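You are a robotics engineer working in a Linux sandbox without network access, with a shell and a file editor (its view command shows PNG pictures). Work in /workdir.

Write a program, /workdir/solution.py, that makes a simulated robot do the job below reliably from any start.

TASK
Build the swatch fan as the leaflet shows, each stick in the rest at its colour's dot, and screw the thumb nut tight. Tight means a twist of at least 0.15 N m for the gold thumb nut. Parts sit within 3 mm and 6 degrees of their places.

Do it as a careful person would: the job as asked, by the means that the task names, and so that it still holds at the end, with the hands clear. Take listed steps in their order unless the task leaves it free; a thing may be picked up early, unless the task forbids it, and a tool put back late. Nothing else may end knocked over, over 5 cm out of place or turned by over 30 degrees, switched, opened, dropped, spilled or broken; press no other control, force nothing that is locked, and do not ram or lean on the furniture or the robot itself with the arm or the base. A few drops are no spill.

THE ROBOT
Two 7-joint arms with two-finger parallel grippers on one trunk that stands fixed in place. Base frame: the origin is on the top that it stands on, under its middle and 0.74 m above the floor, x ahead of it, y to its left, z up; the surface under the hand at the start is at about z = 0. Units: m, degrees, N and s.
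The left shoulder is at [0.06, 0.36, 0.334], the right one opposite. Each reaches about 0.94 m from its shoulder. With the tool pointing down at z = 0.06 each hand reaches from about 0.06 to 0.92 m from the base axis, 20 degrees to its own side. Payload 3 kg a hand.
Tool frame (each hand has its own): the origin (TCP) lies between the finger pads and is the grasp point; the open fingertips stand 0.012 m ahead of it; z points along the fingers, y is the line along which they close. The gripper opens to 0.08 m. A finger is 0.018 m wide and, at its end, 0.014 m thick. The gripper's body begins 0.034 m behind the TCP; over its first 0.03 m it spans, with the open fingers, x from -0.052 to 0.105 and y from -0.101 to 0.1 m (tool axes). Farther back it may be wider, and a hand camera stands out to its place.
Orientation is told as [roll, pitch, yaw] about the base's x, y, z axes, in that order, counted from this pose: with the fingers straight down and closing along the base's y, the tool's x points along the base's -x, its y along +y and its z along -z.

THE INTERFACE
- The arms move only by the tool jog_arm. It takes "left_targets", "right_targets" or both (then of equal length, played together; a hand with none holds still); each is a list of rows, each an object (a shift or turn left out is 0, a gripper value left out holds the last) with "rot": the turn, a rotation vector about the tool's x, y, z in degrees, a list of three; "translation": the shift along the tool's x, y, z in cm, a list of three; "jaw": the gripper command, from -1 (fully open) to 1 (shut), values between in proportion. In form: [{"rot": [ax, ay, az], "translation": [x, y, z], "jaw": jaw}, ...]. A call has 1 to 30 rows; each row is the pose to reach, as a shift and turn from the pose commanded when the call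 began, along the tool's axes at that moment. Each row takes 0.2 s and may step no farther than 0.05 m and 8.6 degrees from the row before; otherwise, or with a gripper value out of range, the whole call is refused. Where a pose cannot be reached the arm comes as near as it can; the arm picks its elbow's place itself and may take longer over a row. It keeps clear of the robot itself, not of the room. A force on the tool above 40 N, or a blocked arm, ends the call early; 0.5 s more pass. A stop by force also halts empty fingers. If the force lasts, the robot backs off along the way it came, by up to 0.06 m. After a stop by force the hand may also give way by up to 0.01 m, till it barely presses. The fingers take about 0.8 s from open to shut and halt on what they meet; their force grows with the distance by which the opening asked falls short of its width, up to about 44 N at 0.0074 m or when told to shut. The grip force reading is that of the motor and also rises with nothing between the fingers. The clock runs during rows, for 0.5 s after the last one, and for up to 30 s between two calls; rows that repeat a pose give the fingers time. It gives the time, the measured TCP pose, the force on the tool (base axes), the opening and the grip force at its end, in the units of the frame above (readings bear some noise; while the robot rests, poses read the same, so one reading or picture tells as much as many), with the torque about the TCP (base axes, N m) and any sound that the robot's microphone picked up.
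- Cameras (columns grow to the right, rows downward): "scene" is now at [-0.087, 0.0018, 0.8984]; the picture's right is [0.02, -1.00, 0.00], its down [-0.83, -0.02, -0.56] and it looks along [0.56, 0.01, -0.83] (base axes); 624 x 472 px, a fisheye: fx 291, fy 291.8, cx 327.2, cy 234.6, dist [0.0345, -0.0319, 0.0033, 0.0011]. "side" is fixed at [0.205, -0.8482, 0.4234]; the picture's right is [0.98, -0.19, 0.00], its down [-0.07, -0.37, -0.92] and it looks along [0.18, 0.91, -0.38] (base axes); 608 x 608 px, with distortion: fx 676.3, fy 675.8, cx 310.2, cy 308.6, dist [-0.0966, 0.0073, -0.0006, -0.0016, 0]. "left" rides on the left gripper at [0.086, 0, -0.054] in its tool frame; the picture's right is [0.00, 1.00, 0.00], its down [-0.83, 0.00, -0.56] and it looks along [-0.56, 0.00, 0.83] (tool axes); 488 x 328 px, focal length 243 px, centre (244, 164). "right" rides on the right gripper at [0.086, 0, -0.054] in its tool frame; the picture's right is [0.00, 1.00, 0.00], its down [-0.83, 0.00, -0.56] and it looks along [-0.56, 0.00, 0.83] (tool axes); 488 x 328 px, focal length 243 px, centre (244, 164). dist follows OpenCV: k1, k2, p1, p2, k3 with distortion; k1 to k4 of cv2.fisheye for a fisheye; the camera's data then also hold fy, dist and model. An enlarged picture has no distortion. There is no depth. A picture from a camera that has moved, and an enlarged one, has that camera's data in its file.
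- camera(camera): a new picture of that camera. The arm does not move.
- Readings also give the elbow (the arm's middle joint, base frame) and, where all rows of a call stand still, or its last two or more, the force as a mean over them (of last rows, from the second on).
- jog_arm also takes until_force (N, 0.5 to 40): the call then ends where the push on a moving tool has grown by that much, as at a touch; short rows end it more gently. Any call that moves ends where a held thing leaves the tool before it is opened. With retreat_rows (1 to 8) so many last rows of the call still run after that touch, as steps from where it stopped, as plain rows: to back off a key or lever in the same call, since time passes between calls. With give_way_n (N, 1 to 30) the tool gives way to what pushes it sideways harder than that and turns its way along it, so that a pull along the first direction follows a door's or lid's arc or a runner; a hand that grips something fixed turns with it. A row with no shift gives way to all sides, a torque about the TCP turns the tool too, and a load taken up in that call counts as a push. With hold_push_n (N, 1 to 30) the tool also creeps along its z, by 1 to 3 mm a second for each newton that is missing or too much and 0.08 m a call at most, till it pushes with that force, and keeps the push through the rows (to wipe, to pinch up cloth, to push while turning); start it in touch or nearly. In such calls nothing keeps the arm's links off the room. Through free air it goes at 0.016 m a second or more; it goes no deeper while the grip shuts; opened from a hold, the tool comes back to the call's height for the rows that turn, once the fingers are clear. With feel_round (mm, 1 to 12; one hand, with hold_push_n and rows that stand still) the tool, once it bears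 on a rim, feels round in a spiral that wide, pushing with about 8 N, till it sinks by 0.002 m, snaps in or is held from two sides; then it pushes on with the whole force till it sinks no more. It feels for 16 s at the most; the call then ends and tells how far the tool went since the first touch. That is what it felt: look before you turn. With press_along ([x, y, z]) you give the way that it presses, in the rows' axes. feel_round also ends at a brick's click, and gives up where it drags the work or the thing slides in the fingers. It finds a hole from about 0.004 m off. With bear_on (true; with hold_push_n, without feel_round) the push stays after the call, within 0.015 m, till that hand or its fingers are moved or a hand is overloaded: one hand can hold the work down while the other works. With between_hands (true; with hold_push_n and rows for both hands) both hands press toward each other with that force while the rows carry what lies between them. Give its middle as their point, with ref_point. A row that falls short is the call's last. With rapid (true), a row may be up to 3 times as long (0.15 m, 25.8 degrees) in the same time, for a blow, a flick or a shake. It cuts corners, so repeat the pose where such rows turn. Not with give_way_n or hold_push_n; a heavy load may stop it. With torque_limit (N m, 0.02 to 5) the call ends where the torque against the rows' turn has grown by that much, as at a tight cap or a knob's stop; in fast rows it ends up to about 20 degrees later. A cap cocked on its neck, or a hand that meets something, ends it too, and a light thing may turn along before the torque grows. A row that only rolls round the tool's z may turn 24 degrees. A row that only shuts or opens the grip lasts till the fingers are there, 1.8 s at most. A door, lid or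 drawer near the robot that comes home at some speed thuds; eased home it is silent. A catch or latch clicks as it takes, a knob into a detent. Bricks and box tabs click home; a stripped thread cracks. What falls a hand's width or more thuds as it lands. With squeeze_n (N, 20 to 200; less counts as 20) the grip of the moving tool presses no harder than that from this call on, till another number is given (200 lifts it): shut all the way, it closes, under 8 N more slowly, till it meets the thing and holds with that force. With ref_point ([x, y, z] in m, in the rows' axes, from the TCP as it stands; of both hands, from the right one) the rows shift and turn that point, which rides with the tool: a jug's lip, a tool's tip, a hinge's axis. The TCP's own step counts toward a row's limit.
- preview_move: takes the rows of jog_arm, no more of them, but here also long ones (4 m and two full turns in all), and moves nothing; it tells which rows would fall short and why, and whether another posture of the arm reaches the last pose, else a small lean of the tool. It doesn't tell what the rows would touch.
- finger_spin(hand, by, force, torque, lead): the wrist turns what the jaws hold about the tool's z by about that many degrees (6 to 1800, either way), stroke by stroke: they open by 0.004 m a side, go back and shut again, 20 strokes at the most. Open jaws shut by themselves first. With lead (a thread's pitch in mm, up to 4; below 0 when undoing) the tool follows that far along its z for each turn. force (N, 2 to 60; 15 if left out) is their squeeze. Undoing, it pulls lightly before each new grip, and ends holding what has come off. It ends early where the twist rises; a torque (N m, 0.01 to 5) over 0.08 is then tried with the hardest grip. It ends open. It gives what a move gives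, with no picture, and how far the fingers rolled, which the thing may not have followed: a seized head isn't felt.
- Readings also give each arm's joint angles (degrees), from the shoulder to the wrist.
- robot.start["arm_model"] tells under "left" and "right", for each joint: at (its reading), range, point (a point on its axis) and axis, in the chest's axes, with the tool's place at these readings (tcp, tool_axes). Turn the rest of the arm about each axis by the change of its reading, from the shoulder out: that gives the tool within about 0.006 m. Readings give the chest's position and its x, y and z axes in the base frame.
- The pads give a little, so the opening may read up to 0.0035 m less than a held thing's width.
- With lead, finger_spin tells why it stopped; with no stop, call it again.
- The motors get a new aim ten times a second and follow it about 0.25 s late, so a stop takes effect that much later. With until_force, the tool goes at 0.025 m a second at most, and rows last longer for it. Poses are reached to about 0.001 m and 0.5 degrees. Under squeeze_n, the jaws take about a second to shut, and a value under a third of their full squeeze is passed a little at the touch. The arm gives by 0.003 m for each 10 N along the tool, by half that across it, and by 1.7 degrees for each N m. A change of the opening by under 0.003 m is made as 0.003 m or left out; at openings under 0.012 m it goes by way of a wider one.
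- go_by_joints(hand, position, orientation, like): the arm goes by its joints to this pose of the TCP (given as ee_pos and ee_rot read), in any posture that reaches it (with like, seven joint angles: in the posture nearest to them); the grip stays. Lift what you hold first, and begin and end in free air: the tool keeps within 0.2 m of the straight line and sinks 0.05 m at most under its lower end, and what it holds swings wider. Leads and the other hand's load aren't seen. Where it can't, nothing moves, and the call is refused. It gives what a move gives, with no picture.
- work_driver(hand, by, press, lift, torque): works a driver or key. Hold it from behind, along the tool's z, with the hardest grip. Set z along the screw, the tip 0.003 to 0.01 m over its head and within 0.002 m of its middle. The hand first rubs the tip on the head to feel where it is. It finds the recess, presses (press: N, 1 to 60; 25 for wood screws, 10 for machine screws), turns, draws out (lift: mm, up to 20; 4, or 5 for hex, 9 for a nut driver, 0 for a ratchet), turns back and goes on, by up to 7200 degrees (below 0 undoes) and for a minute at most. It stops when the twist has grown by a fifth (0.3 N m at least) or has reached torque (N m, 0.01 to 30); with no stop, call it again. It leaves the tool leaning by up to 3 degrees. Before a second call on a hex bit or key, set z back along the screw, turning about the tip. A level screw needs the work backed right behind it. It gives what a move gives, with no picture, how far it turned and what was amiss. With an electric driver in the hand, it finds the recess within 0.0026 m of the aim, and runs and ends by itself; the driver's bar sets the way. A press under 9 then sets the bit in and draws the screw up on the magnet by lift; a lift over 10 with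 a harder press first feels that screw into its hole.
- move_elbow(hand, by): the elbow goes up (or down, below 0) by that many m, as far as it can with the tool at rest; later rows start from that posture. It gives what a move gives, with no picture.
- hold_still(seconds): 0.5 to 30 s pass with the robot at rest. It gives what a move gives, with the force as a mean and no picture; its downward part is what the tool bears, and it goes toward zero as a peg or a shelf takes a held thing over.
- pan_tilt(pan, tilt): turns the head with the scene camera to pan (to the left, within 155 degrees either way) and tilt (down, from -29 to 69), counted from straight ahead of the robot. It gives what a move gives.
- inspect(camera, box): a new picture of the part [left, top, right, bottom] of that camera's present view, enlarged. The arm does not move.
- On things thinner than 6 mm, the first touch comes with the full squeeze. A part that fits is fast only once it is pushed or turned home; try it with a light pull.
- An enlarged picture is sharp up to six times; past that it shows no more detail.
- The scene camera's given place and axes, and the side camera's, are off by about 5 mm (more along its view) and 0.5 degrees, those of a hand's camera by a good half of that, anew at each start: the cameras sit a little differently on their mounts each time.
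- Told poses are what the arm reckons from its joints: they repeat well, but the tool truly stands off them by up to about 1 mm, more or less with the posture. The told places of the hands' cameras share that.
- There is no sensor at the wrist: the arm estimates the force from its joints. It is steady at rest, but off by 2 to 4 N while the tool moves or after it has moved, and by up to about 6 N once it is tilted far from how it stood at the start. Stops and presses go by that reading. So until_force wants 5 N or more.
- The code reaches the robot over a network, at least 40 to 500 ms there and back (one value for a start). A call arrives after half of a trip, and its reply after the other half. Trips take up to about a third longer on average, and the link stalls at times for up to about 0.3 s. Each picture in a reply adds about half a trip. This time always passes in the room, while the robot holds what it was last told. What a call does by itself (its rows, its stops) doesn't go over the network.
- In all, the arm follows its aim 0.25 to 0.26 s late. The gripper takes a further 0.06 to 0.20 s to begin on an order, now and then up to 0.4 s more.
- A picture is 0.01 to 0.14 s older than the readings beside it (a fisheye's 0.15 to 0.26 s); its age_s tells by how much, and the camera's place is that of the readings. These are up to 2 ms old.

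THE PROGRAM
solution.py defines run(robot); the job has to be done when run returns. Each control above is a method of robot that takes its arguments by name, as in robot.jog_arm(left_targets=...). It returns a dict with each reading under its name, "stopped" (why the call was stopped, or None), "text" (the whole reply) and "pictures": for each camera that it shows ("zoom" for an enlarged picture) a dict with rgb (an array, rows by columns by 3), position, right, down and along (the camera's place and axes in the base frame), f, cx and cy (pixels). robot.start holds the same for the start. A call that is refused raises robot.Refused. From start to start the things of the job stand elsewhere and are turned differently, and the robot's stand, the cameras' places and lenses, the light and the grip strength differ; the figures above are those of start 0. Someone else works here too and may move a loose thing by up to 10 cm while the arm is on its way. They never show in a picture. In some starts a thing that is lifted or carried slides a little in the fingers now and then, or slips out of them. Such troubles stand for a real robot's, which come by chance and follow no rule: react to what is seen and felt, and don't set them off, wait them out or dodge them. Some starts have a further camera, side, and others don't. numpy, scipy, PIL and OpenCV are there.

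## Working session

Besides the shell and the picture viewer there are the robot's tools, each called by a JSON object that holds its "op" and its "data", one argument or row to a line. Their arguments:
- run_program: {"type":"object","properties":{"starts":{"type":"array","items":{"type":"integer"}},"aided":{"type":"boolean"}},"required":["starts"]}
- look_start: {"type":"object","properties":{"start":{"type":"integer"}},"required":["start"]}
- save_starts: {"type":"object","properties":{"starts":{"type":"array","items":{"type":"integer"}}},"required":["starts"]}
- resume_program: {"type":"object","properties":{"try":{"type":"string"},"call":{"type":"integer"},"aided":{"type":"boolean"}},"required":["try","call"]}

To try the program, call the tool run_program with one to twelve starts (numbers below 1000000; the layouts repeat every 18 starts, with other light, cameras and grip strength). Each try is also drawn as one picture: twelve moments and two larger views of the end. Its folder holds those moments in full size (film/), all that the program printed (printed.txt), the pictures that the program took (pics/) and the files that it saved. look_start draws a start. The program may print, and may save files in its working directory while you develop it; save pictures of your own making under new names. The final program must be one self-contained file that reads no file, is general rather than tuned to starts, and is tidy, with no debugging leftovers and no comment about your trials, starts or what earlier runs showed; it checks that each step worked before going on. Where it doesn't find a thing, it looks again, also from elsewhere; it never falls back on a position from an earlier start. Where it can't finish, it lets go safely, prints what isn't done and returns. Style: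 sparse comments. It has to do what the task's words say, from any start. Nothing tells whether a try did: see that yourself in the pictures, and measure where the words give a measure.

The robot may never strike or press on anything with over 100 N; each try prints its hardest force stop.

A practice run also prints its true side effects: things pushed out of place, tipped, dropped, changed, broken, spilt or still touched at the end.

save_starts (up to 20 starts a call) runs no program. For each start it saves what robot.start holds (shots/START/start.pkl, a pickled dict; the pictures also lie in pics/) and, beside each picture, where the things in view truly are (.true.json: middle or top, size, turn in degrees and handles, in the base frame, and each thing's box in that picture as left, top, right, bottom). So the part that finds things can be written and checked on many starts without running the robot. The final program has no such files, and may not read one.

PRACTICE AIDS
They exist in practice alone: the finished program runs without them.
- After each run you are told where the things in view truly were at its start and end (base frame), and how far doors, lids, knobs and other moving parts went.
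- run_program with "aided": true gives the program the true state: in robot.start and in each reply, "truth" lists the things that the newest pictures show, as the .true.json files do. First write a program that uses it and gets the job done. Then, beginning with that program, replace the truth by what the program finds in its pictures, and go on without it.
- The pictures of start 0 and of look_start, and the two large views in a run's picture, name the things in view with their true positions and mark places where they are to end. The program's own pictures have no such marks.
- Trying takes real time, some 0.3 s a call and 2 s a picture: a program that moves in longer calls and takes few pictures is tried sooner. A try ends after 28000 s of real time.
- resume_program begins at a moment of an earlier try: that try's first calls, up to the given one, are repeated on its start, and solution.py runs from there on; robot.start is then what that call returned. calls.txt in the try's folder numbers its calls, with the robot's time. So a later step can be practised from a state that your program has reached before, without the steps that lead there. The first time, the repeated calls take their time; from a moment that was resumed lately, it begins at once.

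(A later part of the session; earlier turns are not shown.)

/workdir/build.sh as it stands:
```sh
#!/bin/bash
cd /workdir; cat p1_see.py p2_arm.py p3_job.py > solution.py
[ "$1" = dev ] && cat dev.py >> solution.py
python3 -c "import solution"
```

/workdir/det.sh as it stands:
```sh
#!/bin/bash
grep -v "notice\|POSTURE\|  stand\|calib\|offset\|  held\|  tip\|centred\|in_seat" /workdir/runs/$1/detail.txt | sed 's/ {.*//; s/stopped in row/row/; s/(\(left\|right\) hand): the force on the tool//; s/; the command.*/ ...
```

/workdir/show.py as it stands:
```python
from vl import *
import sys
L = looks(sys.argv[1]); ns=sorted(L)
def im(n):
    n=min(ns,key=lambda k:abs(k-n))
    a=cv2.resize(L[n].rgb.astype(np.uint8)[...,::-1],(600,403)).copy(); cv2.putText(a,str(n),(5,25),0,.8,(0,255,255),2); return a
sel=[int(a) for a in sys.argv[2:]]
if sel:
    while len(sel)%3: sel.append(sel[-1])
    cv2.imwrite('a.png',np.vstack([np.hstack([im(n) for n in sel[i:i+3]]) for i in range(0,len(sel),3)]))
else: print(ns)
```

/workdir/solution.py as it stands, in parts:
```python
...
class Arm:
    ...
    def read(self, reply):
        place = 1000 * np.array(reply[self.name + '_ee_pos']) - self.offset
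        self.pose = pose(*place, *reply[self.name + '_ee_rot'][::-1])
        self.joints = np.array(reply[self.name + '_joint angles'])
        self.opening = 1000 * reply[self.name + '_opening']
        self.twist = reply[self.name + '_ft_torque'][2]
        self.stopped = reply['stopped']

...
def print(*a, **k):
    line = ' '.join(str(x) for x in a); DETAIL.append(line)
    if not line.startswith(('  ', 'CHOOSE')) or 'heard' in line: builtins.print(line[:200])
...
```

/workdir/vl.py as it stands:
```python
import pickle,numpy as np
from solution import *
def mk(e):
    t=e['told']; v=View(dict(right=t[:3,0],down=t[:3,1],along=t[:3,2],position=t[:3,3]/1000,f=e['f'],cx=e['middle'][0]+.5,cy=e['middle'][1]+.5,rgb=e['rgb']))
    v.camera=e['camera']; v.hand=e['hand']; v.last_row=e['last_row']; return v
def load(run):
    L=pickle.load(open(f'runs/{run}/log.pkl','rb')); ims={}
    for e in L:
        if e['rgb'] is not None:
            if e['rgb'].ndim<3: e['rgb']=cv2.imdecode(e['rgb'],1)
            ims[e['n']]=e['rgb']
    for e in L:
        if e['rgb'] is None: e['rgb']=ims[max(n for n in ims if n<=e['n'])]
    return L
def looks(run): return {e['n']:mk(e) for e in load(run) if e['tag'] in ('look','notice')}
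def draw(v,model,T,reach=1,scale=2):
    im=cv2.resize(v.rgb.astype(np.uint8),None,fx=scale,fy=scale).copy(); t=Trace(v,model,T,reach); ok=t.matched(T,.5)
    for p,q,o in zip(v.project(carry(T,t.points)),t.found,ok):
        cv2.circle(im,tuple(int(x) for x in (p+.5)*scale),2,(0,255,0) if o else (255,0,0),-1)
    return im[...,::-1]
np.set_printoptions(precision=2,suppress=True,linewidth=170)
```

```bash
cd /workdir && ./det.sh 052_start144 | sed -n '/TEST DROP green/,$p' | grep -v "   stick" | cut -c1-150 | head -90
```

```text
TEST DROP green call 304 0.97 [250. -25. 111.  -2.]
green stick: let go for the test
CHOOSE green view right 0
   settled 319 [260.18 -46.74  17.    19.25  -0.    -0.55] True
CHOOSE green drag left (30, -8, 270)/(30, 225)
  # 328 jog_arm left 579.8 [0.2915, -0.0458, 0.0299] [0.1, 0.0, -70.6]  F [0.3, 0.1, 0.2] 0.0 22.4 row 14  changed by as much as was asked
CHOOSE green view left 0
   settled 332 [251.78 -68.83  17.    30.89   0.    -0.17] True
CHOOSE green drag left (0, 0, 180)/(90, 180)
  # 337 jog_arm left 608.4 [0.2522, -0.0703, 0.0301] [0.0, 0.0, -149.0]  F [0.1, 0.5, 0.4] 0.0 22.7 row 15  changed by as much as was asked
  # 338 jog_arm left 609.8 [0.2447, -0.0742, 0.03] [0.0, 0.1, -149.0]  F [0.0, 1.3, 0.0] 0.0 0.1 row 4  passed its limit at 40 N (the readings are fro
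CHOOSE green view left 180
CHOOSE green view left 0
   settled 354 [248.42 -69.29  17.    29.83   0.     0.13] True
CHOOSE green drag left (0, 0, 270)/(90, 180)
  # 358 jog_arm left 657.1 [0.2486, -0.0703, 0.0301] [0.1, 0.0, -60.0]  F [0.7, 1.6, 4.0] 0.0 0.1 row 14  changed by as much as was asked
  # SHORT 359 left [ 170.64 -114.23   30.1   -60.      0.      0.1 ] [ 169.92 -113.76   16.5   -60.      0.      0.1 ] [ 75.8  28.2   0.9 137.1  -1.8 
green stick: the fingers have no room round the green stick
CHOOSE green view left 0
   settled 363 [236.75 -62.31  17.    23.74   0.    -0.57] True
CHOOSE green drag left (0, -8, 270)/(90, 225)
  # 367 jog_arm left 688.2 [0.24, -0.0706, 0.0298] [-0.1, 0.0, -66.3]  F [1.8, 0.4, 2.0] 0.0 23.7 row 15  changed by as much as was asked
  # 368 jog_arm left 690.9 [0.2281, -0.1006, 0.027] [0.0, 0.0, -66.3]  F [0.9, 0.9, 0.9] 0.0 0.0 row 10  passed its limit at 40 N (the readings are fr
CHOOSE green view left 0
   settled 371 [235.94 -61.45  17.    22.86   0.    -2.44] True
CHOOSE green drag left (0, -8, 90)/(90, 180)
  # 377 jog_arm left 720.4 [0.2386, -0.0696, 0.03] [-0.1, 0.0, 112.9]  F [1.3, -0.2, -0.4] 0.0 0.1 row 15  changed by as much as was asked
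  # SHORT 378 left [ 155.79 -103.73   30.    112.9     0.     -0.1 ] [ 156.42 -103.66   13.    113.      0.1    -0.  ] [  75.    27.7    2.4  139.4   
CHOOSE green view left 180
CHOOSE green view right 0
   settled 394 [235.28 -61.73  17.    22.61   0.    -0.  ] True
CHOOSE green drag left (0, -8, 90)/(90, 225)
  # 404 jog_arm left 792.7 [0.238, -0.0699, 0.0299] [0.0, 0.0, 112.4]  F [1.2, 0.0, 0.6] 0.0 0.0 row 14  changed by as much as was asked
green stick: the fingers have no room round the green stick
CHOOSE green view left 0
   settled 411 [235.52 -62.14  17.    22.85   0.    -1.56] True
CHOOSE green drag left (0, -8, 180)/(90, 180)
  # 416 jog_arm left 832.8 [0.239, -0.071, 0.0299] [-0.1, -0.1, -157.2]  F [0.7, 0.5, 1.7] 0.0 23.2 row 15  changed by as much as was asked
  # SHORT 417 left [ 156.18 -105.11   29.9  -157.2    -0.1    -0.1 ] [ 157.92 -104.46   12.9  -157.      0.      0.1 ] [ 77.9  27.7   0.2 139.2  -0.2 
CHOOSE green view left 0
   settled 421 [234.52 -63.01  17.    22.79   0.     0.16] True
CHOOSE green drag left (0, -8, 180)/(90, 225)
  # 426 jog_arm left 868.0 [0.2376, -0.0717, 0.03] [-0.1, 0.1, -157.1]  F [0.8, 0.2, 0.6] 0.0 23.1 row 15  changed by as much as was asked
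  # 427 jog_arm left 871.5 [0.2182, -0.1178, 0.0273] [0.0, 0.1, -157.2]  F [1.0, -0.3, -0.5] 0.0 0.2 row 15  passed its limit at 40 N (the readings ar
CHOOSE green view left 0
   settled 431 [230.61 -70.05  17.    23.17   0.    -1.63] True
CHOOSE green drag left (0, 0, 270)/(60, 180)
  # 435 jog_arm left 897.5 [0.2306, -0.0711, 0.0369] [-0.2, 0.0, -66.7]  F [0.4, 1.6, 2.0] 0.0 0.1 row 11  changed by as much as was asked
green stick: the fingertip did not land on the green stick
CHOOSE green view right 180
   settled 445 [230.2  -69.99  17.    22.88   0.     1.01] True
CHOOSE green drag left (0, 0, 90)/(90, 225)
  # 456 jog_arm left 955.4 [0.2299, -0.071, 0.0369] [0.1, -0.2, 113.1]  F [0.4, -0.2, 0.6] 0.0 23.4 row 11  changed by as much as was asked
green stick: the fingertip did not land on the green stick
CHOOSE green view right 0
   settled 466 [230.32 -69.9   17.    22.9    0.     0.07] True
CHOOSE green drag left (0, 0, 180)/(60, 180)
  # 476 jog_arm left 1006.7 [0.23, -0.0708, 0.0366] [-0.1, 0.1, -156.9]  F [1.8, -0.5, 0.3] 0.0 23.1 row 10  changed by as much as was asked
green stick: the fingertip did not land on the green stick
CHOOSE green view right 0
   settled 486 [230.73 -68.94  17.    22.73   0.     0.06] True
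CHOOSE green drag left (0, 0, 270)/(90, 225)
  # 495 jog_arm left 1052.0 [0.2307, -0.0702, 0.0367] [0.1, -0.1, -67.3]  F [0.7, 0.3, 0.1] 0.0 23.4 row 11  changed by as much as was asked
green stick: the fingertip did not land on the green stick
CHOOSE green view right 180
   settled 505 [230.17 -68.77  17.    22.68   0.     0.02] True
CHOOSE green drag left (0, 0, 180)/(90, 135)
  # 516 jog_arm left 1108.2 [0.23, -0.07, 0.037] [0.0, -0.1, -157.2]  F [0.8, -0.1, 1.0] 0.0 23.5 row 11  changed by as much as was asked
green stick: the fingertip did not land on the green stick
CHOOSE green view right 0
   settled 526 [230.06 -68.69  17.    22.56   0.     0.01] True
CHOOSE green drag left (0, 0, 0)/(60, 180)
  # 535 jog_arm left 1153.0 [0.2302, -0.0702, 0.0368] [0.1, 0.1, 22.5]  F [0.8, -0.2, 1.4] 0.0 23.5 row 11  changed by as much as was asked
green stick: the fingertip did not land on the green stick
CHOOSE green view right 0
   settled 544 [230.3  -67.47  17.    22.23   0.    -0.12] True
CHOOSE green drag left (0, 0, 180)/(90, 225)
  # 554 jog_arm left 1198.0 [0.2303, -0.0687, 0.0367] [-0.1, -0.1, -157.8]  F [1.1, 0.0, 0.4] 0.0 23.7 row 11  changed by as much as was asked
green stick: the fingertip did not land on the green stick
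CHOOSE green view right 0
   settled 564 [229.09 -64.87  17.    21.44   0.    -0.06] True
CHOOSE green drag left (0, 0, 90)/(90, 135)
  # 574 jog_arm left 1246.5 [0.2291, -0.0658, 0.0367] [0.1, -0.3, 111.3]  F [0.4, -0.1, 1.7] 0.0 23.3 row 11  changed by as much as was asked
green stick: the fingertip did not land on the green stick
CHOOSE green view right 180
   settled 585 [229.16 -64.71  17.    21.49  -0.     0.92] True
CHOOSE green drag left (0, 0, 0)/(30, 270)
  # 595 jog_arm left 1303.6 [0.2291, -0.0656, 0.0367] [0.2, 0.0, 21.6]  F [0.3, 0.1, 0.6] 0.0 23.0 row 11  changed by as much as was asked
green stick: the fingertip did not land on the green stick
CHOOSE green view left 180
```

```bash
cd /workdir && python3 show.py 052_start144 319 332 354 363 371 431
```

```text
(no output)
```

View /workdir/a.png

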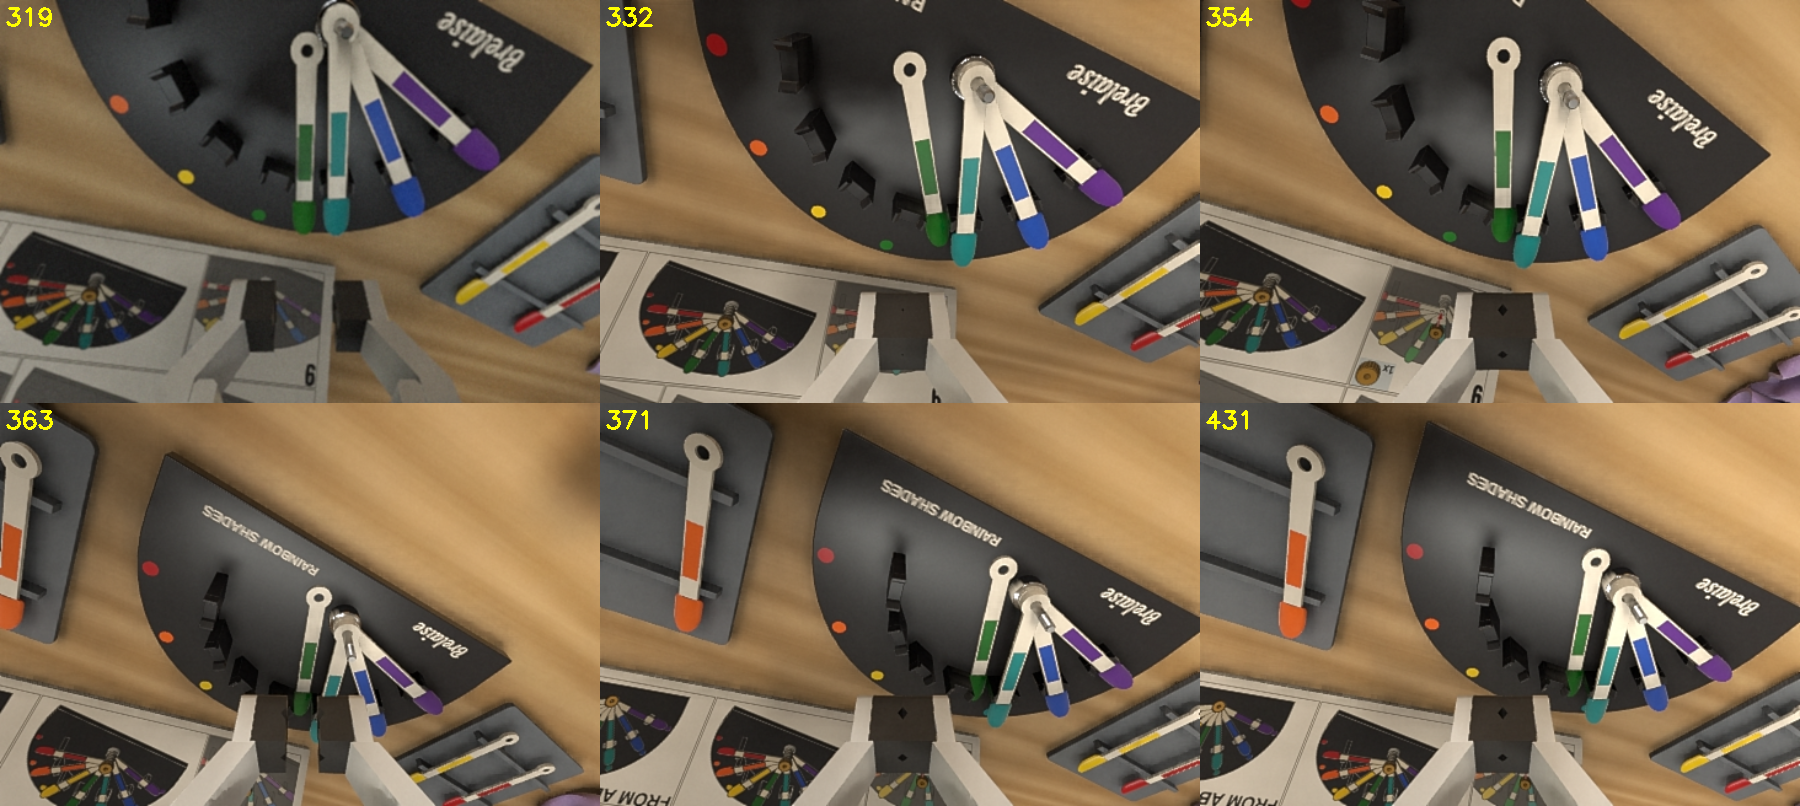

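```bash
cd /workdir; ./build.sh && cp solution.py solution_v56.bak && for p in p1_see p2_arm p3_job; do cp $p.py ${p:0:2}_v56.bak; done; awk 'length>120' solution.py | wc -l; grep -n "open(\|pickle\|print(\|import " solution.py; python3 -m pyflakes solution.py 2>&1 | head; python3 - <<'E'
import ast,re
s=open('/workdir/solution.py').read(); t=ast.parse(s)
names=[n.name for n in ast.walk(t) if isinstance(n,(ast.FunctionDef,ast.ClassDef))]
for n in t.body:
    if isinstance(n,ast.Assign):
        for x in ast.walk(n.targets[0]):
            if isinstance(x,ast.Name): names.append(x.id)
print('unused:',[n for n in names if len(re.findall(r'\b'+n+r'\b',s))<2])
E
grep -n "#" solution.py
```

```text
0
5:from collections import Counter
6:from contextlib import suppress
7:from itertools import product
9:import cv2
10:import numpy as np
11:from scipy.ndimage import gaussian_filter1d, map_coordinates
12:from scipy.optimize import least_squares
13:from scipy.spatial.transform import Rotation
1460:                print(f'{part}: {trouble}')
1476:            print('The fan is built and the nut is tight.')
1478:            print(f'Not done: {trouble}.')
python3.13: No module named pyflakes
unused: ['run']
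15:# The leaflet's order, from the lowest rest to the highest, with each colour's hue.
19:# Stand: origin on the table under the post, x toward the middle dot.
22:# Stick: origin in the middle of the eye on the top face, x toward the nail.
24:# Nut: origin in the middle of the top face.
86:# ---------------------------------------------------------------- pictures
130:# ---------------------------------------------------------------- edge models
169:# Each end of the nut: pairs of its sharp inner circles and its knurled rim.
249:# ---------------------------------------------------------------- finding things
450:# ---------------------------------------------------------------- arms
452:# A hand's pose is that of an upright frame at the TCP whose x points away from its camera.
623:            # Jogged toward a tight fold, the arm would swing its elbow out.
654:# ---------------------------------------------------------------- the job
665:EASY = 8  # the most effort that is asked of an arm
666:SIDEWAYS = np.array([25, 10, 0, 155, 110, 85, -78])  # joint angles of a level hand that points at the other one
668:TIGHT = 0.18  # N m, the 0.15 asked for and a margin for the reading
761:    # ------------------------------------------------------------ looking
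863:    # ------------------------------------------------------------ handling
1000:    # ------------------------------------------------------------ sticks
1094:    # ------------------------------------------------------------ strayed sticks
1246:    # ------------------------------------------------------------ nut
1397:            # The knurl grips best at one angle in every 30 degrees, so short strokes differ in length.
1431:    # ------------------------------------------------------------ all of it
```

{"op": "run_program", "data": {
  "starts": [200,201,202,203,204,205,206,207,208,209,210,211]
}}

```text
start 200: the program ran to its end; ended at 1080 s after 572 calls; force stops 0; side effects: none; picture: runs/056_start200/film.png
truly, at the start (base frame, m): swatch stand middle [0.237, -0.049, 0.028], turned 158.0 degrees; purple display stick middle [0.297, 0.199, 0.019], turned -90.0 degrees; blue display stick middle [0.309, -0.289, 0.019], turned -90.0 degrees; teal display stick middle [0.309, -0.331, 0.019], turned -90.0 degrees; green display stick middle [0.297, 0.283, 0.019], turned -90.0 degrees; yellow display stick middle [0.298, 0.157, 0.019], turned -90.0 degrees; orange display stick middle [0.309, -0.247, 0.019], turned -90.0 degrees; red display stick middle [0.297, 0.241, 0.019], turned -90.0 degrees; gold thumb nut middle [0.305, -0.373, 0.015], turned 90.0 degrees; swatch fan leaflet middle [0.53, 0.014, 0.133], turned -86.0 degrees; parts board middle [0.31, -0.31, 0.009], turned -90.0 degrees
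truly, at the end (base frame, m): swatch stand middle [0.237, -0.049, 0.028], turned 158.0 degrees; purple display stick middle [0.305, -0.035, 0.026], turned -127.0 degrees; blue display stick middle [0.286, -0.051, 0.029], turned -152.0 degrees; teal display stick middle [0.261, -0.059, 0.032], turned -176.0 degrees; green display stick middle [0.235, -0.055, 0.035], turned 158.0 degrees; yellow display stick middle [0.213, -0.041, 0.038], turned 133.0 degrees; orange display stick middle [0.201, -0.018, 0.041], turned 108.0 degrees; red display stick middle [0.198, 0.008, 0.044], turned 82.0 degrees; gold thumb nut middle [0.257, 0.001, 0.052], turned 179.0 degrees; purple towel middle [0.368, 0.464, 0.023], its own corners [[0.29, 0.528, 0.003], [0.362, 0.411, 0.002], [0.479, 0.407, 0.003], [0.334, 0.546, 0.011]], 25% lying open; parts board middle [0.31, -0.31, 0.009], turned -90.0 degrees; swatch fan leaflet middle [0.53, 0.014, 0.133], turned -86.0 degrees; parts board middle [0.298, 0.22, 0.009], turned -90.0 degrees
purple stick: the right hand did not get to its goal
The fan is built and the nut is tight.

start 201: the program ran to its end; ended at 640 s after 429 calls; force stops 0; side effects: none; picture: runs/056_start201/film.png
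truly, at the start (base frame, m): swatch stand middle [0.316, -0.042, 0.028], turned -84.0 degrees; purple display stick middle [0.324, 0.211, 0.019], turned -93.0 degrees; blue display stick middle [0.285, -0.303, 0.019], turned -89.0 degrees; teal display stick middle [0.286, -0.345, 0.019], turned -89.0 degrees; green display stick middle [0.328, 0.295, 0.019], turned -93.0 degrees; yellow display stick middle [0.322, 0.169, 0.019], turned -93.0 degrees; orange display stick middle [0.285, -0.261, 0.019], turned -89.0 degrees; red display stick middle [0.326, 0.253, 0.019], turned -93.0 degrees; gold thumb nut middle [0.275, -0.381, 0.015], turned 102.0 degrees; swatch fan leaflet middle [0.562, -0.161, 0.133], turned -86.0 degrees; parts board middle [0.287, -0.324, 0.009], turned -89.0 degrees; parts board middle [0.326, 0.232, 0.009], turned -93.0 degrees
truly, at the end (base frame, m): swatch stand middle [0.315, -0.042, 0.028], turned -85.0 degrees; purple display stick middle [0.272, 0.012, 0.026], turned -10.0 degrees; blue display stick middle [0.297, 0.002, 0.029], turned -35.0 degrees; teal display stick middle [0.314, -0.016, 0.032], turned -59.0 degrees; green display stick middle [0.321, -0.042, 0.035], turned -86.0 degrees; yellow display stick middle [0.319, -0.066, 0.038], turned -110.0 degrees; orange display stick middle [0.305, -0.088, 0.041], turned -135.0 degrees; red display stick middle [0.284, -0.102, 0.044], turned -160.0 degrees; gold thumb nut middle [0.263, -0.046, 0.052], turned 107.0 degrees; swatch fan leaflet middle [0.562, -0.161, 0.133], turned -86.0 degrees; purple towel middle [0.368, 0.464, 0.023], its own corners [[0.29, 0.528, 0.003], [0.362, 0.411, 0.002], [0.479, 0.407, 0.003], [0.334, 0.546, 0.011]], 25% lying open; parts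 board middle [0.326, 0.232, 0.009], turned -93.0 degrees; parts board middle [0.287, -0.324, 0.009], turned -89.0 degrees
The fan is built and the nut is tight.

start 202: the program ran to its end; ended at 764 s after 409 calls; force stops 0; side effects: none; picture: runs/056_start202/film.png
truly, at the start (base frame, m): swatch stand middle [0.334, -0.05, 0.028], turned -84.0 degrees; purple display stick middle [0.294, 0.216, 0.019], turned -86.0 degrees; blue display stick middle [0.308, -0.295, 0.019], turned -92.0 degrees; teal display stick middle [0.306, -0.337, 0.019], turned -92.0 degrees; green display stick middle [0.288, 0.3, 0.019], turned -86.0 degrees; yellow display stick middle [0.297, 0.174, 0.019], turned -86.0 degrees; orange display stick middle [0.31, -0.253, 0.019], turned -92.0 degrees; red display stick middle [0.291, 0.258, 0.019], turned -86.0 degrees; gold thumb nut middle [0.3, -0.379, 0.015], turned 88.0 degrees; swatch fan leaflet middle [0.573, -0.032, 0.133], turned -89.0 degrees; parts board middle [0.308, -0.316, 0.009], turned -92.0 degrees
truly, at the end (base frame, m): swatch stand middle [0.333, -0.049, 0.028], turned -83.0 degrees; purple display stick middle [0.289, 0.003, 0.026], turned -9.0 degrees; blue display stick middle [0.312, -0.005, 0.029], turned -33.0 degrees; teal display stick middle [0.331, -0.023, 0.032], turned -58.0 degrees; green display stick middle [0.339, -0.048, 0.035], turned -83.0 degrees; yellow display stick middle [0.337, -0.073, 0.038], turned -109.0 degrees; orange display stick middle [0.324, -0.096, 0.041], turned -134.0 degrees; red display stick middle [0.302, -0.11, 0.044], turned -159.0 degrees; gold thumb nut middle [0.28, -0.055, 0.052], turned -92.0 degrees; purple towel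 middle [0.368, 0.464, 0.023], its own corners [[0.29, 0.528, 0.003], [0.362, 0.411, 0.002], [0.479, 0.407, 0.003], [0.334, 0.546, 0.011]], 25% lying open; swatch fan leaflet middle [0.573, -0.032, 0.133], turned -89.0 degrees; parts board middle [0.308, -0.316, 0.009], turned -92.0 degrees; parts board middle [0.294, 0.237, 0.009], turned -86.0 degrees
The fan is built and the nut is tight.

start 203: the program ran to its end; ended at 984 s after 509 calls; force stops 0; side effects: none; picture: runs/056_start203/film.png
truly, at the start (base frame, m): swatch stand middle [0.322, 0.115, 0.028], turned -93.0 degrees; purple display stick middle [0.339, 0.358, 0.019], turned -91.0 degrees; blue display stick middle [0.299, -0.132, 0.019], turned -89.0 degrees; teal display stick middle [0.3, -0.174, 0.019], turned -89.0 degrees; green display stick middle [0.341, 0.442, 0.019], turned -91.0 degrees; yellow display stick middle [0.338, 0.316, 0.019], turned -91.0 degrees; orange display stick middle [0.299, -0.09, 0.019], turned -89.0 degrees; red display stick middle [0.34, 0.4, 0.019], turned -91.0 degrees; gold thumb nut middle [0.296, -0.216, 0.015], turned 91.0 degrees; swatch fan leaflet middle [0.546, 0.028, 0.133], turned -93.0 degrees; parts board middle [0.34, 0.379, 0.009], turned -91.0 degrees; parts board middle [0.3, -0.153, 0.009], turned -89.0 degrees; purple towel middle [0.368, 0.614, 0.023], its own corners [[0.29, 0.678, 0.003], [0.362, 0.561, 0.002], [0.479, 0.557, 0.003], [0.333, 0.696, 0.011]], 25% lying open
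truly, at the end (base frame, m): swatch stand middle [0.321, 0.117, 0.028], turned -93.0 degrees; purple display stick middle [0.286, 0.176, 0.026], turned -18.0 degrees; blue display stick middle [0.309, 0.164, 0.029], turned -43.0 degrees; teal display stick middle [0.323, 0.143, 0.032], turned -68.0 degrees; green display stick middle [0.328, 0.117, 0.035], turned -93.0 degrees; yellow display stick middle [0.32, 0.092, 0.038], turned -119.0 degrees; orange display stick middle [0.303, 0.072, 0.041], turned -144.0 degrees; red display stick middle [0.279, 0.062, 0.044], turned -169.0 degrees; gold thumb nut middle [0.268, 0.12, 0.052], turned 154.0 degrees; parts board middle [0.34, 0.379, 0.009], turned -91.0 degrees; swatch fan leaflet middle [0.546, 0.028, 0.133], turned -93.0 degrees; purple towel middle [0.368, 0.614, 0.023], its own corners [[0.29, 0.678, 0.003], [0.362, 0.561, 0.002], [0.479, 0.557, 0.003], [0.333, 0.696, 0.011]], 25% lying open
The fan is built and the nut is tight.

start 204: the program ran to its end; ended at 839 s after 463 calls; force stops 0; side effects: none; picture: runs/056_start204/film.png
truly, at the start (base frame, m): swatch stand middle [0.186, -0.002, 0.028], turned -94.0 degrees; purple display stick middle [0.249, 0.24, 0.019], turned -95.0 degrees; blue display stick middle [0.275, -0.243, 0.019], turned -94.0 degrees; teal display stick middle [0.272, -0.285, 0.019], turned -94.0 degrees; green display stick middle [0.257, 0.324, 0.019], turned -95.0 degrees; yellow display stick middle [0.245, 0.198, 0.019], turned -95.0 degrees; orange display stick middle [0.278, -0.201, 0.019], turned -94.0 degrees; red display stick middle [0.253, 0.282, 0.019], turned -95.0 degrees; gold thumb nut middle [0.265, -0.326, 0.015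], turned 86.0 degrees; swatch fan leaflet middle [0.527, 0.003, 0.133], turned -91.0 degrees; parts board middle [0.274, -0.264, 0.009], turned -94.0 degrees
truly, at the end (base frame, m): swatch stand middle [0.186, -0.001, 0.028], turned -94.0 degrees; purple display stick middle [0.153, 0.058, 0.026], turned -19.0 degrees; blue display stick middle [0.174, 0.046, 0.029], turned -44.0 degrees; teal display stick middle [0.189, 0.024, 0.032], turned -69.0 degrees; green display stick middle [0.192, -0.001, 0.035], turned -94.0 degrees; yellow display stick middle [0.185, -0.026, 0.038], turned -119.0 degrees; orange display stick middle [0.168, -0.045, 0.041], turned -144.0 degrees; red display stick middle [0.144, -0.055, 0.044], turned -170.0 degrees; gold thumb nut middle [0.133, 0.003, 0.052], turned 115.0 degrees; purple towel middle [0.318, 0.514, 0.023], its own corners [[0.24, 0.578, 0.003], [0.312, 0.461, 0.002], [0.429, 0.457, 0.003], [0.283, 0.596, 0.011]], 25% lying open; swatch fan leaflet middle [0.527, 0.003, 0.133], turned -91.0 degrees
The fan is built and the nut is tight.

start 205: the program ran to its end; ended at 815 s after 473 calls; force stops 0; side effects: none; picture: runs/056_start205/film.png
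truly, at the start (base frame, m): swatch stand middle [0.274, 0.102, 0.028], turned 104.0 degrees; purple display stick middle [0.319, 0.348, 0.019], turned -89.0 degrees; blue display stick middle [0.309, -0.139, 0.019], turned -90.0 degrees; teal display stick middle [0.309, -0.181, 0.019], turned -90.0 degrees; green display stick middle [0.317, 0.432, 0.019], turned -89.0 degrees; yellow display stick middle [0.32, 0.307, 0.019], turned -89.0 degrees; orange display stick middle [0.309, -0.097, 0.019], turned -90.0 degrees; red display stick middle [0.318, 0.39, 0.019], turned -89.0 degrees; gold thumb nut middle [0.305, -0.223, 0.015], turned 90.0 degrees; swatch fan leaflet middle [0.598, 0.115, 0.133], turned -83.0 degrees; parts board middle [0.31, -0.16, 0.009], turned -90.0 degrees; parts board middle [0.319, 0.37, 0.009], turned -89.0 degrees
truly, at the end (base frame, m): swatch stand middle [0.274, 0.102, 0.028], turned 105.0 degrees; purple display stick middle [0.326, 0.056, 0.026], turned 180.0 degrees; blue display stick middle [0.301, 0.062, 0.029], turned 155.0 degrees; teal display stick middle [0.28, 0.077, 0.032], turned 130.0 degrees; green display stick middle [0.268, 0.1, 0.035], turned 104.0 degrees; yellow display stick middle [0.267, 0.126, 0.038], turned 80.0 degrees; orange display stick middle [0.277, 0.15, 0.041], turned 54.0 degrees; red display stick middle [0.297, 0.167, 0.044], turned 29.0 degrees; gold thumb nut middle [0.325, 0.115, 0.052], turned -157.0 degrees; swatch fan leaflet middle [0.598, 0.115, 0.133], turned -83.0 degrees; parts board middle [0.319, 0.37, 0.009], turned -89.0 degrees; purple towel middle [0.368, 0.614, 0.023], its own corners [[0.29, 0.678, 0.003], [0.362, 0.561, 0.002], [0.479, 0.557, 0.003], [0.334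, 0.696, 0.011]], 25% lying open
nut: the left hand did not get to its goal
The fan is built and the nut is tight.

start 206: the program ran to its end; ended at 744 s after 456 calls; force stops 0; side effects: none; picture: runs/056_start206/film.png
truly, at the start (base frame, m): swatch stand middle [0.319, 0.066, 0.028], turned -85.0 degrees; purple display stick middle [0.309, 0.299, 0.019], turned -90.0 degrees; blue display stick middle [0.308, -0.203, 0.019], turned -90.0 degrees; teal display stick middle [0.308, -0.245, 0.019], turned -90.0 degrees; green display stick middle [0.309, 0.383, 0.019], turned -90.0 degrees; yellow display stick middle [0.309, 0.257, 0.019], turned -90.0 degrees; orange display stick middle [0.307, -0.161, 0.019], turned -90.0 degrees; red display stick middle [0.309, 0.341, 0.019], turned -90.0 degrees; gold thumb nut middle [0.262, -0.295, 0.015], turned 104.0 degrees; swatch fan leaflet middle [0.58, 0.12, 0.133], turned -77.0 degrees; parts board middle [0.308, -0.224, 0.009], turned -90.0 degrees
truly, at the end (base frame, m): swatch stand middle [0.318, 0.066, 0.028], turned -85.0 degrees; purple display stick middle [0.275, 0.12, 0.026], turned -10.0 degrees; blue display stick middle [0.299, 0.111, 0.029], turned -35.0 degrees; teal display stick middle [0.317, 0.092, 0.032], turned -60.0 degrees; green display stick middle [0.325, 0.067, 0.035], turned -85.0 degrees; yellow display stick middle [0.321, 0.041, 0.038], turned -110.0 degrees; orange display stick middle [0.308, 0.019, 0.041], turned -135.0 degrees; red display stick middle [0.285, 0.005, 0.044], turned -161.0 degrees; gold thumb nut middle [0.265, 0.062, 0.052], turned 172.0 degrees; swatch fan leaflet middle [0.58, 0.12, 0.133], turned -77.0 degrees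; parts board middle [0.31, 0.32, 0.009], turned -90.0 degrees; purple towel middle [0.368, 0.564, 0.023], its own corners [[0.29, 0.628, 0.003], [0.362, 0.511, 0.002], [0.479, 0.507, 0.003], [0.333, 0.646, 0.011]], 25% lying open; parts board middle [0.308, -0.224, 0.009], turned -90.0 degrees
green stick: the right hand did not get to its goal
nut: the nut lies too near another thing for this hold
The fan is built and the nut is tight.

start 207: the program ran to its end; ended at 635 s after 411 calls; force stops 0; side effects: none; picture: runs/056_start207/film.png
truly, at the start (base frame, m): swatch stand middle [0.228, 0.038, 0.028], turned -14.0 degrees; purple display stick middle [0.309, 0.253, 0.019], turned -92.0 degrees; blue display stick middle [0.276, -0.247, 0.019], turned -92.0 degrees; teal display stick middle [0.274, -0.289, 0.019], turned -92.0 degrees; green display stick middle [0.312, 0.337, 0.019], turned -92.0 degrees; yellow display stick middle [0.308, 0.211, 0.019], turned -92.0 degrees; orange display stick middle [0.277, -0.205, 0.019], turned -92.0 degrees; red display stick middle [0.311, 0.295, 0.019], turned -92.0 degrees; gold thumb nut middle [0.268, -0.331, 0.015], turned 88.0 degrees; swatch fan leaflet middle [0.565, 0.033, 0.133], turned -83.0 degrees; parts board middle [0.311, 0.274, 0.009], turned -92.0 degrees; parts board middle [0.276, -0.268, 0.009], turned -92.0 degrees
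truly, at the end (base frame, m): swatch stand middle [0.226, 0.039, 0.028], turned -14.0 degrees; purple display stick middle [0.162, 0.017, 0.026], turned 61.0 degrees; blue display stick middle [0.178, 0.036, 0.029], turned 36.0 degrees; teal display stick middle [0.201, 0.046, 0.032], turned 11.0 degrees; green display stick middle [0.227, 0.046, 0.035], turned -14.0 degrees; yellow display stick middle [0.25, 0.034, 0.038], turned -39.0 degrees; orange display stick middle [0.266, 0.014, 0.041], turned -64.0 degrees; red display stick middle [0.272, -0.012, 0.044], turned -89.0 degrees; gold thumb nut middle [0.213, -0.012, 0.052], turned 88.0 degrees; purple towel middle [0.368, 0.514, 0.023], its own corners [[0.29, 0.578, 0.003], [0.362, 0.461, 0.002], [0.479, 0.457, 0.003], [0.333, 0.596, 0.011]], 25% lying open; swatch fan leaflet middle [0.565, 0.033, 0.133], turned -83.0 degrees; parts board middle [0.311, 0.274, 0.009], turned -92.0 degrees; parts board middle [0.276, -0.268, 0.009], turned -92.0 degrees
The fan is built and the nut is tight.

start 208: the program ran to its end; ended at 821 s after 427 calls; force stops 1, the hardest at 40 N; side effects: none; picture: runs/056_start208/film.png
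truly, at the start (base frame, m): swatch stand middle [0.229, 0.016, 0.028], turned 9.0 degrees; purple display stick middle [0.253, 0.231, 0.019], turned -93.0 degrees; blue display stick middle [0.26, -0.236, 0.019], turned -92.0 degrees; teal display stick middle [0.258, -0.278, 0.019], turned -92.0 degrees; green display stick middle [0.258, 0.314, 0.019], turned -93.0 degrees; yellow display stick middle [0.251, 0.189, 0.019], turned -93.0 degrees; orange display stick middle [0.261, -0.194, 0.019], turned -92.0 degrees; red display stick middle [0.255, 0.272, 0.019], turned -93.0 degrees; gold thumb nut middle [0.23, -0.321, 0.015], turned 44.0 degrees; swatch fan leaflet middle [0.518, 0.033, 0.133], turned -96.0 degrees; parts board middle [0.26, -0.257, 0.009], turned -92.0 degrees
truly, at the end (base frame, m): swatch stand middle [0.228, 0.017, 0.028], turned 10.0 degrees; purple display stick middle [0.177, -0.03, 0.026], turned 85.0 degrees; blue display stick middle [0.185, -0.006, 0.029], turned 60.0 degrees; teal display stick middle [0.202, 0.013, 0.032], turned 35.0 degrees; green display stick middle [0.226, 0.023, 0.035], turned 10.0 degrees; yellow display stick middle [0.253, 0.022, 0.038], turned -16.0 degrees; orange display stick middle [0.275, 0.01, 0.041], turned -40.0 degrees; red display stick middle [0.291, -0.011, 0.044], turned -66.0 degrees; gold thumb nut middle [0.237, -0.035, 0.052], turned 173.0 degrees; swatch fan leaflet middle [0.518, 0.033, 0.133], turned -96.0 degrees; purple towel middle [0.318, 0.514, 0.023], its own corners [[0.24, 0.578, 0.003], [0.312, 0.461, 0.002], [0.429, 0.457, 0.003], [0.283, 0.596, 0.011]], 25% lying open
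The fan is built and the nut is tight.

start 209: the program ran to its end; ended at 1066 s after 570 calls; force stops 0; side effects: none; picture: runs/056_start209/film.png
truly, at the start (base frame, m): swatch stand middle [0.294, -0.046, 0.028], turned -86.0 degrees; purple display stick middle [0.301, 0.213, 0.019], turned -92.0 degrees; blue display stick middle [0.305, -0.283, 0.019], turned -87.0 degrees; teal display stick middle [0.307, -0.325, 0.019], turned -87.0 degrees; green display stick middle [0.304, 0.296, 0.019], turned -92.0 degrees; yellow display stick middle [0.3, 0.171, 0.019], turned -92.0 degrees; orange display stick middle [0.303, -0.242, 0.019], turned -87.0 degrees; red display stick middle [0.303, 0.255, 0.019], turned -92.0 degrees; gold thumb nut middle [0.267, -0.37, 0.015], turned -162.0 degrees; swatch fan leaflet middle [0.573, -0.06, 0.133], turned -75.0 degrees; parts board middle [0.307, -0.304, 0.009], turned -87.0 degrees
truly, at the end (base frame, m): swatch stand middle [0.293, -0.046, 0.028], turned -86.0 degrees; purple display stick middle [0.251, 0.008, 0.026], turned -11.0 degrees; blue display stick middle [0.274, -0.001, 0.029], turned -36.0 degrees; teal display stick middle [0.291, -0.02, 0.032], turned -61.0 degrees; green display stick middle [0.299, -0.045, 0.035], turned -86.0 degrees; yellow display stick middle [0.296, -0.07, 0.038], turned -111.0 degrees; orange display stick middle [0.281, -0.092, 0.041], turned -136.0 degrees; red display stick middle [0.259, -0.106, 0.044], turned -162.0 degrees; gold thumb nut middle [0.24, -0.05, 0.052], turned 68.0 degrees; purple towel middle [0.368, 0.464, 0.023], its own corners [[0.29, 0.528, 0.003], [0.362, 0.411, 0.002], [0.479, 0.407, 0.003], [0.334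, 0.546, 0.011]], 25% lying open; swatch fan leaflet middle [0.573, -0.06, 0.133], turned -75.0 degrees; parts board middle [0.307, -0.304, 0.009], turned -87.0 degrees; parts board middle [0.303, 0.234, 0.009], turned -92.0 degrees
nut: the left hand did not get to its goal
nut: the nut is not where it was
nut: the nut lies too near another thing for this hold
The fan is built and the nut is tight.

start 210: the program ran to its end; ended at 602 s after 399 calls; force stops 0; side effects: none; picture: runs/056_start210/film.png
truly, at the start (base frame, m): swatch stand middle [0.295, 0.003, 0.028], turned -81.0 degrees; purple display stick middle [0.335, 0.256, 0.019], turned -94.0 degrees; blue display stick middle [0.275, -0.239, 0.019], turned -91.0 degrees; teal display stick middle [0.274, -0.281, 0.019], turned -91.0 degrees; green display stick middle [0.341, 0.34, 0.019], turned -94.0 degrees; yellow display stick middle [0.332, 0.214, 0.019], turned -94.0 degrees; orange display stick middle [0.276, -0.197, 0.019], turned -91.0 degrees; red display stick middle [0.338, 0.298, 0.019], turned -94.0 degrees; gold thumb nut middle [0.269, -0.322, 0.015], turned 89.0 degrees; swatch fan leaflet middle [0.569, 0.123, 0.133], turned -83.0 degrees; parts board middle [0.275, -0.26, 0.009], turned -91.0 degrees; parts board middle [0.337, 0.277, 0.009], turned -94.0 degrees
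truly, at the end (base frame, m): swatch stand middle [0.296, 0.004, 0.028], turned -81.0 degrees; purple display stick middle [0.249, 0.055, 0.026], turned -6.0 degrees; blue display stick middle [0.274, 0.047, 0.029], turned -31.0 degrees; teal display stick middle [0.293, 0.029, 0.032], turned -56.0 degrees; green display stick middle [0.302, 0.006, 0.035], turned -81.0 degrees; yellow display stick middle [0.301, -0.02, 0.038], turned -106.0 degrees; orange display stick middle [0.288, -0.043, 0.041], turned -131.0 degrees; red display stick middle [0.267, -0.058, 0.044], turned -157.0 degrees; gold thumb nut middle [0.243, -0.004, 0.052], turned -172.0 degrees; swatch fan leaflet middle [0.569, 0.123, 0.133], turned -83.0 degrees; purple towel middle [0.368, 0.514, 0.023], its own corners [[0.29, 0.578, 0.003], [0.362, 0.461, 0.002], [0.479, 0.457, 0.003], [0.333, 0.596, 0.011]], 25% lying open; parts board middle [0.337, 0.277, 0.009], turned -94.0 degrees
The fan is built and the nut is tight.

start 211: the program ran to its end; ended at 684 s after 434 calls; force stops 0; side effects: none; picture: runs/056_start211/film.png
truly, at the start (base frame, m): swatch stand middle [0.326, -0.03, 0.028], turned -90.0 degrees; purple display stick middle [0.315, 0.205, 0.019], turned -87.0 degrees; blue display stick middle [0.323, -0.288, 0.019], turned -86.0 degrees; teal display stick middle [0.326, -0.33, 0.019], turned -86.0 degrees; green display stick middle [0.311, 0.289, 0.019], turned -87.0 degrees; yellow display stick middle [0.317, 0.163, 0.019], turned -87.0 degrees; orange display stick middle [0.32, -0.246, 0.019], turned -86.0 degrees; red display stick middle [0.313, 0.247, 0.019], turned -87.0 degrees; gold thumb nut middle [0.325, -0.372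, 0.015], turned 94.0 degrees; swatch fan leaflet middle [0.594, -0.104, 0.133], turned -98.0 degrees; parts board middle [0.325, -0.309, 0.009], turned -86.0 degrees; parts board middle [0.315, 0.226, 0.009], turned -87.0 degrees
truly, at the end (base frame, m): swatch stand middle [0.325, -0.029, 0.028], turned -90.0 degrees; purple display stick middle [0.288, 0.028, 0.026], turned -16.0 degrees; blue display stick middle [0.31, 0.017, 0.029], turned -39.0 degrees; teal display stick middle [0.325, -0.003, 0.032], turned -65.0 degrees; green display stick middle [0.332, -0.028, 0.035], turned -90.0 degrees; yellow display stick middle [0.326, -0.053, 0.038], turned -115.0 degrees; orange display stick middle [0.31, -0.074, 0.041], turned -141.0 degrees; red display stick middle [0.286, -0.086, 0.044], turned -165.0 degrees; gold thumb nut middle [0.272, -0.029, 0.052], turned 100.0 degrees; swatch fan leaflet middle [0.594, -0.104, 0.133], turned -98.0 degrees; purple towel middle [0.368, 0.464, 0.023], its own corners [[0.29, 0.528, 0.003], [0.362, 0.411, 0.002], [0.479, 0.407, 0.003], [0.334, 0.546, 0.011]], 25% lying open; parts board middle [0.325, -0.309, 0.009], turned -86.0 degrees; parts board middle [0.315, 0.226, 0.009], turned -87.0 degrees
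The fan is built and the nut is tight.
```

```bash
cd /workdir; cmp solution.py solution_v56.bak && cmp solution.py runs/056_start200/solution.py && echo same; ls runs/056_start200; head -5 runs/056_start200/calls.txt | cut -c1-300; for s in 200 201 202 203 204 205 206 207 208 209 210 211; do echo "== $s"; grep -n -i "left the tool\|passed its limit\|thud\|blocked\|crack" runs/056_start$s/calls.txt | cut -c1-200; done
```

```text
same
calls.txt
film
film.png
pics
printed.txt
solution.py
1 0.2 s camera
2 0.8 s camera
3 2.7 s jog_arm
4 5.8 s jog_arm
5 7.9 s jog_arm
== 200
== 201
== 202
== 203
== 204
== 205
== 206
== 207
== 208
== 209
== 210
== 211
```

View /workdir/runs/056_start209/film.png

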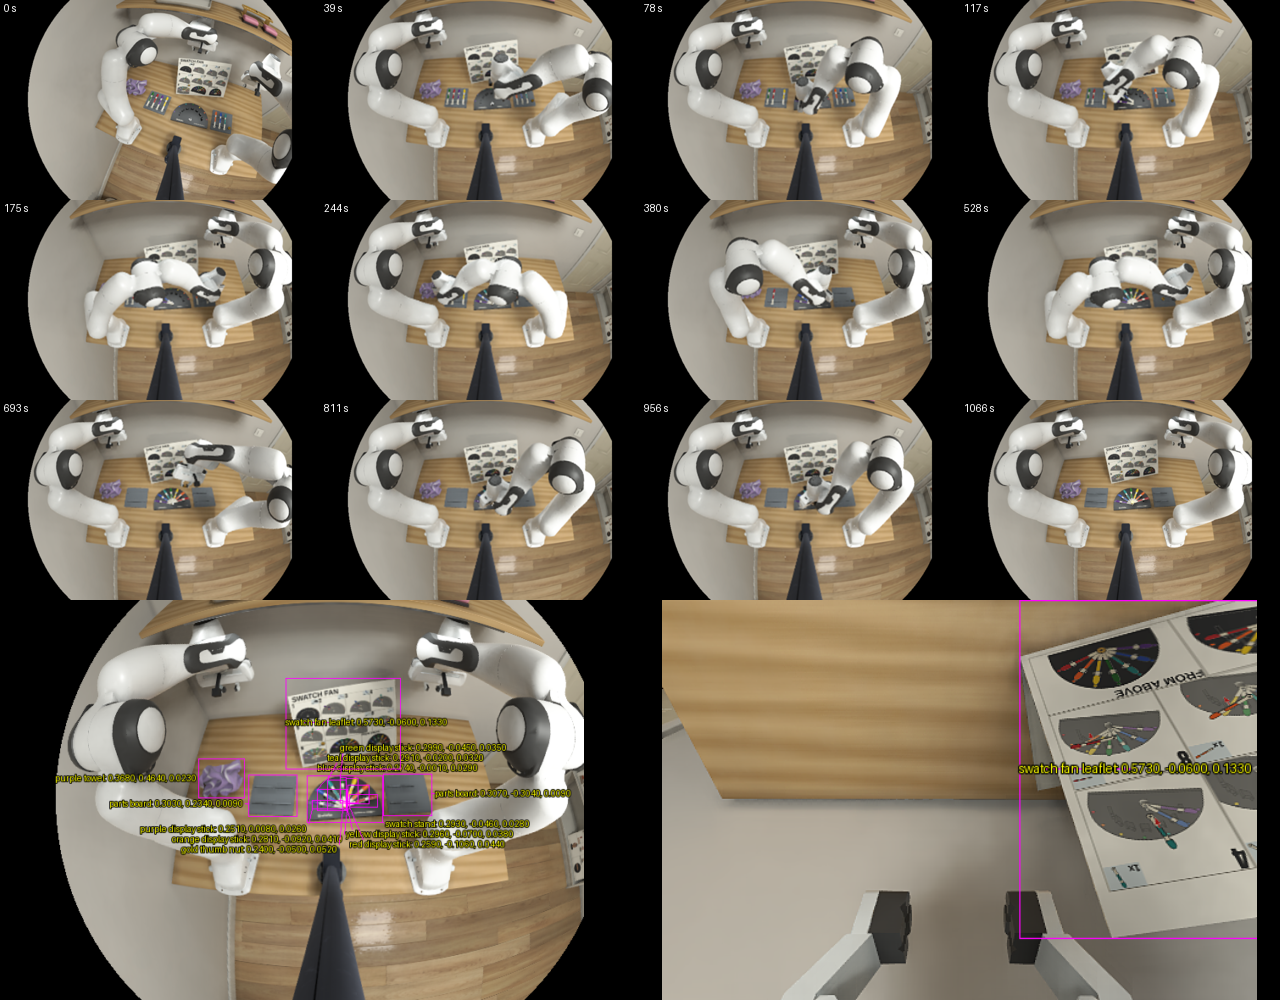

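```bash
cd /workdir && for s in 200 205 206 209; do echo "== $s"; grep -n pan_tilt runs/056_start$s/calls.txt | tr '\n' ' '; ls runs/056_start$s/pics | grep -c png; done; ls runs/056_start200/pics | head -30 | tr '\n' ' '; sed -n 28,50p runs/056_start200/calls.txt | tr '\n' ';'
```

```text
== 200
6:6 9.9 s pan_tilt 53:53 101.0 s pan_tilt 149
== 205
5:5 5.7 s pan_tilt 295:295 458.3 s pan_tilt 147
== 206
6:6 6.7 s pan_tilt 159:159 239.7 s pan_tilt 141
== 209
5:5 7.1 s pan_tilt 292:292 495.8 s pan_tilt 327:327 570.8 s pan_tilt 157
000_left.json 000_left.png 000_right.json 000_right.png 000_scene.json 000_scene.png 000_side.json 000_side.png 001_left.json 001_left.png 002_right.json 002_right.png 008_zoom.json 008_zoom.png 009_zoom.json 009_zoom.png 011_zoom.json 011_zoom.png 012_zoom.json 012_zoom.png 018_right.json 018_right.png 022_right.json 022_right.png 026_right.json 026_right.png 028_right.json 028_right.png 033_right.json 033_right.png 28 53.6 s camera;29 57.0 s jog_arm;30 57.3 s camera;31 59.6 s jog_arm;32 61.6 s jog_arm;33 63.3 s jog_arm;34 65.2 s jog_arm;35 68.7 s jog_arm;36 70.5 s go_by_joints;37 72.2 s go_by_joints;38 74.2 s go_by_joints;39 76.0 s go_by_joints;40 78.0 s go_by_joints;41 79.8 s go_by_joints;42 81.4 s go_by_joints;43 81.8 s camera;44 84.8 s go_by_joints;45 85.2 s camera;46 88.4 s go_by_joints;47 88.7 s camera;48 91.7 s go_by_joints;49 92.1 s camera;50 95.0 s go_by_joints;
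```

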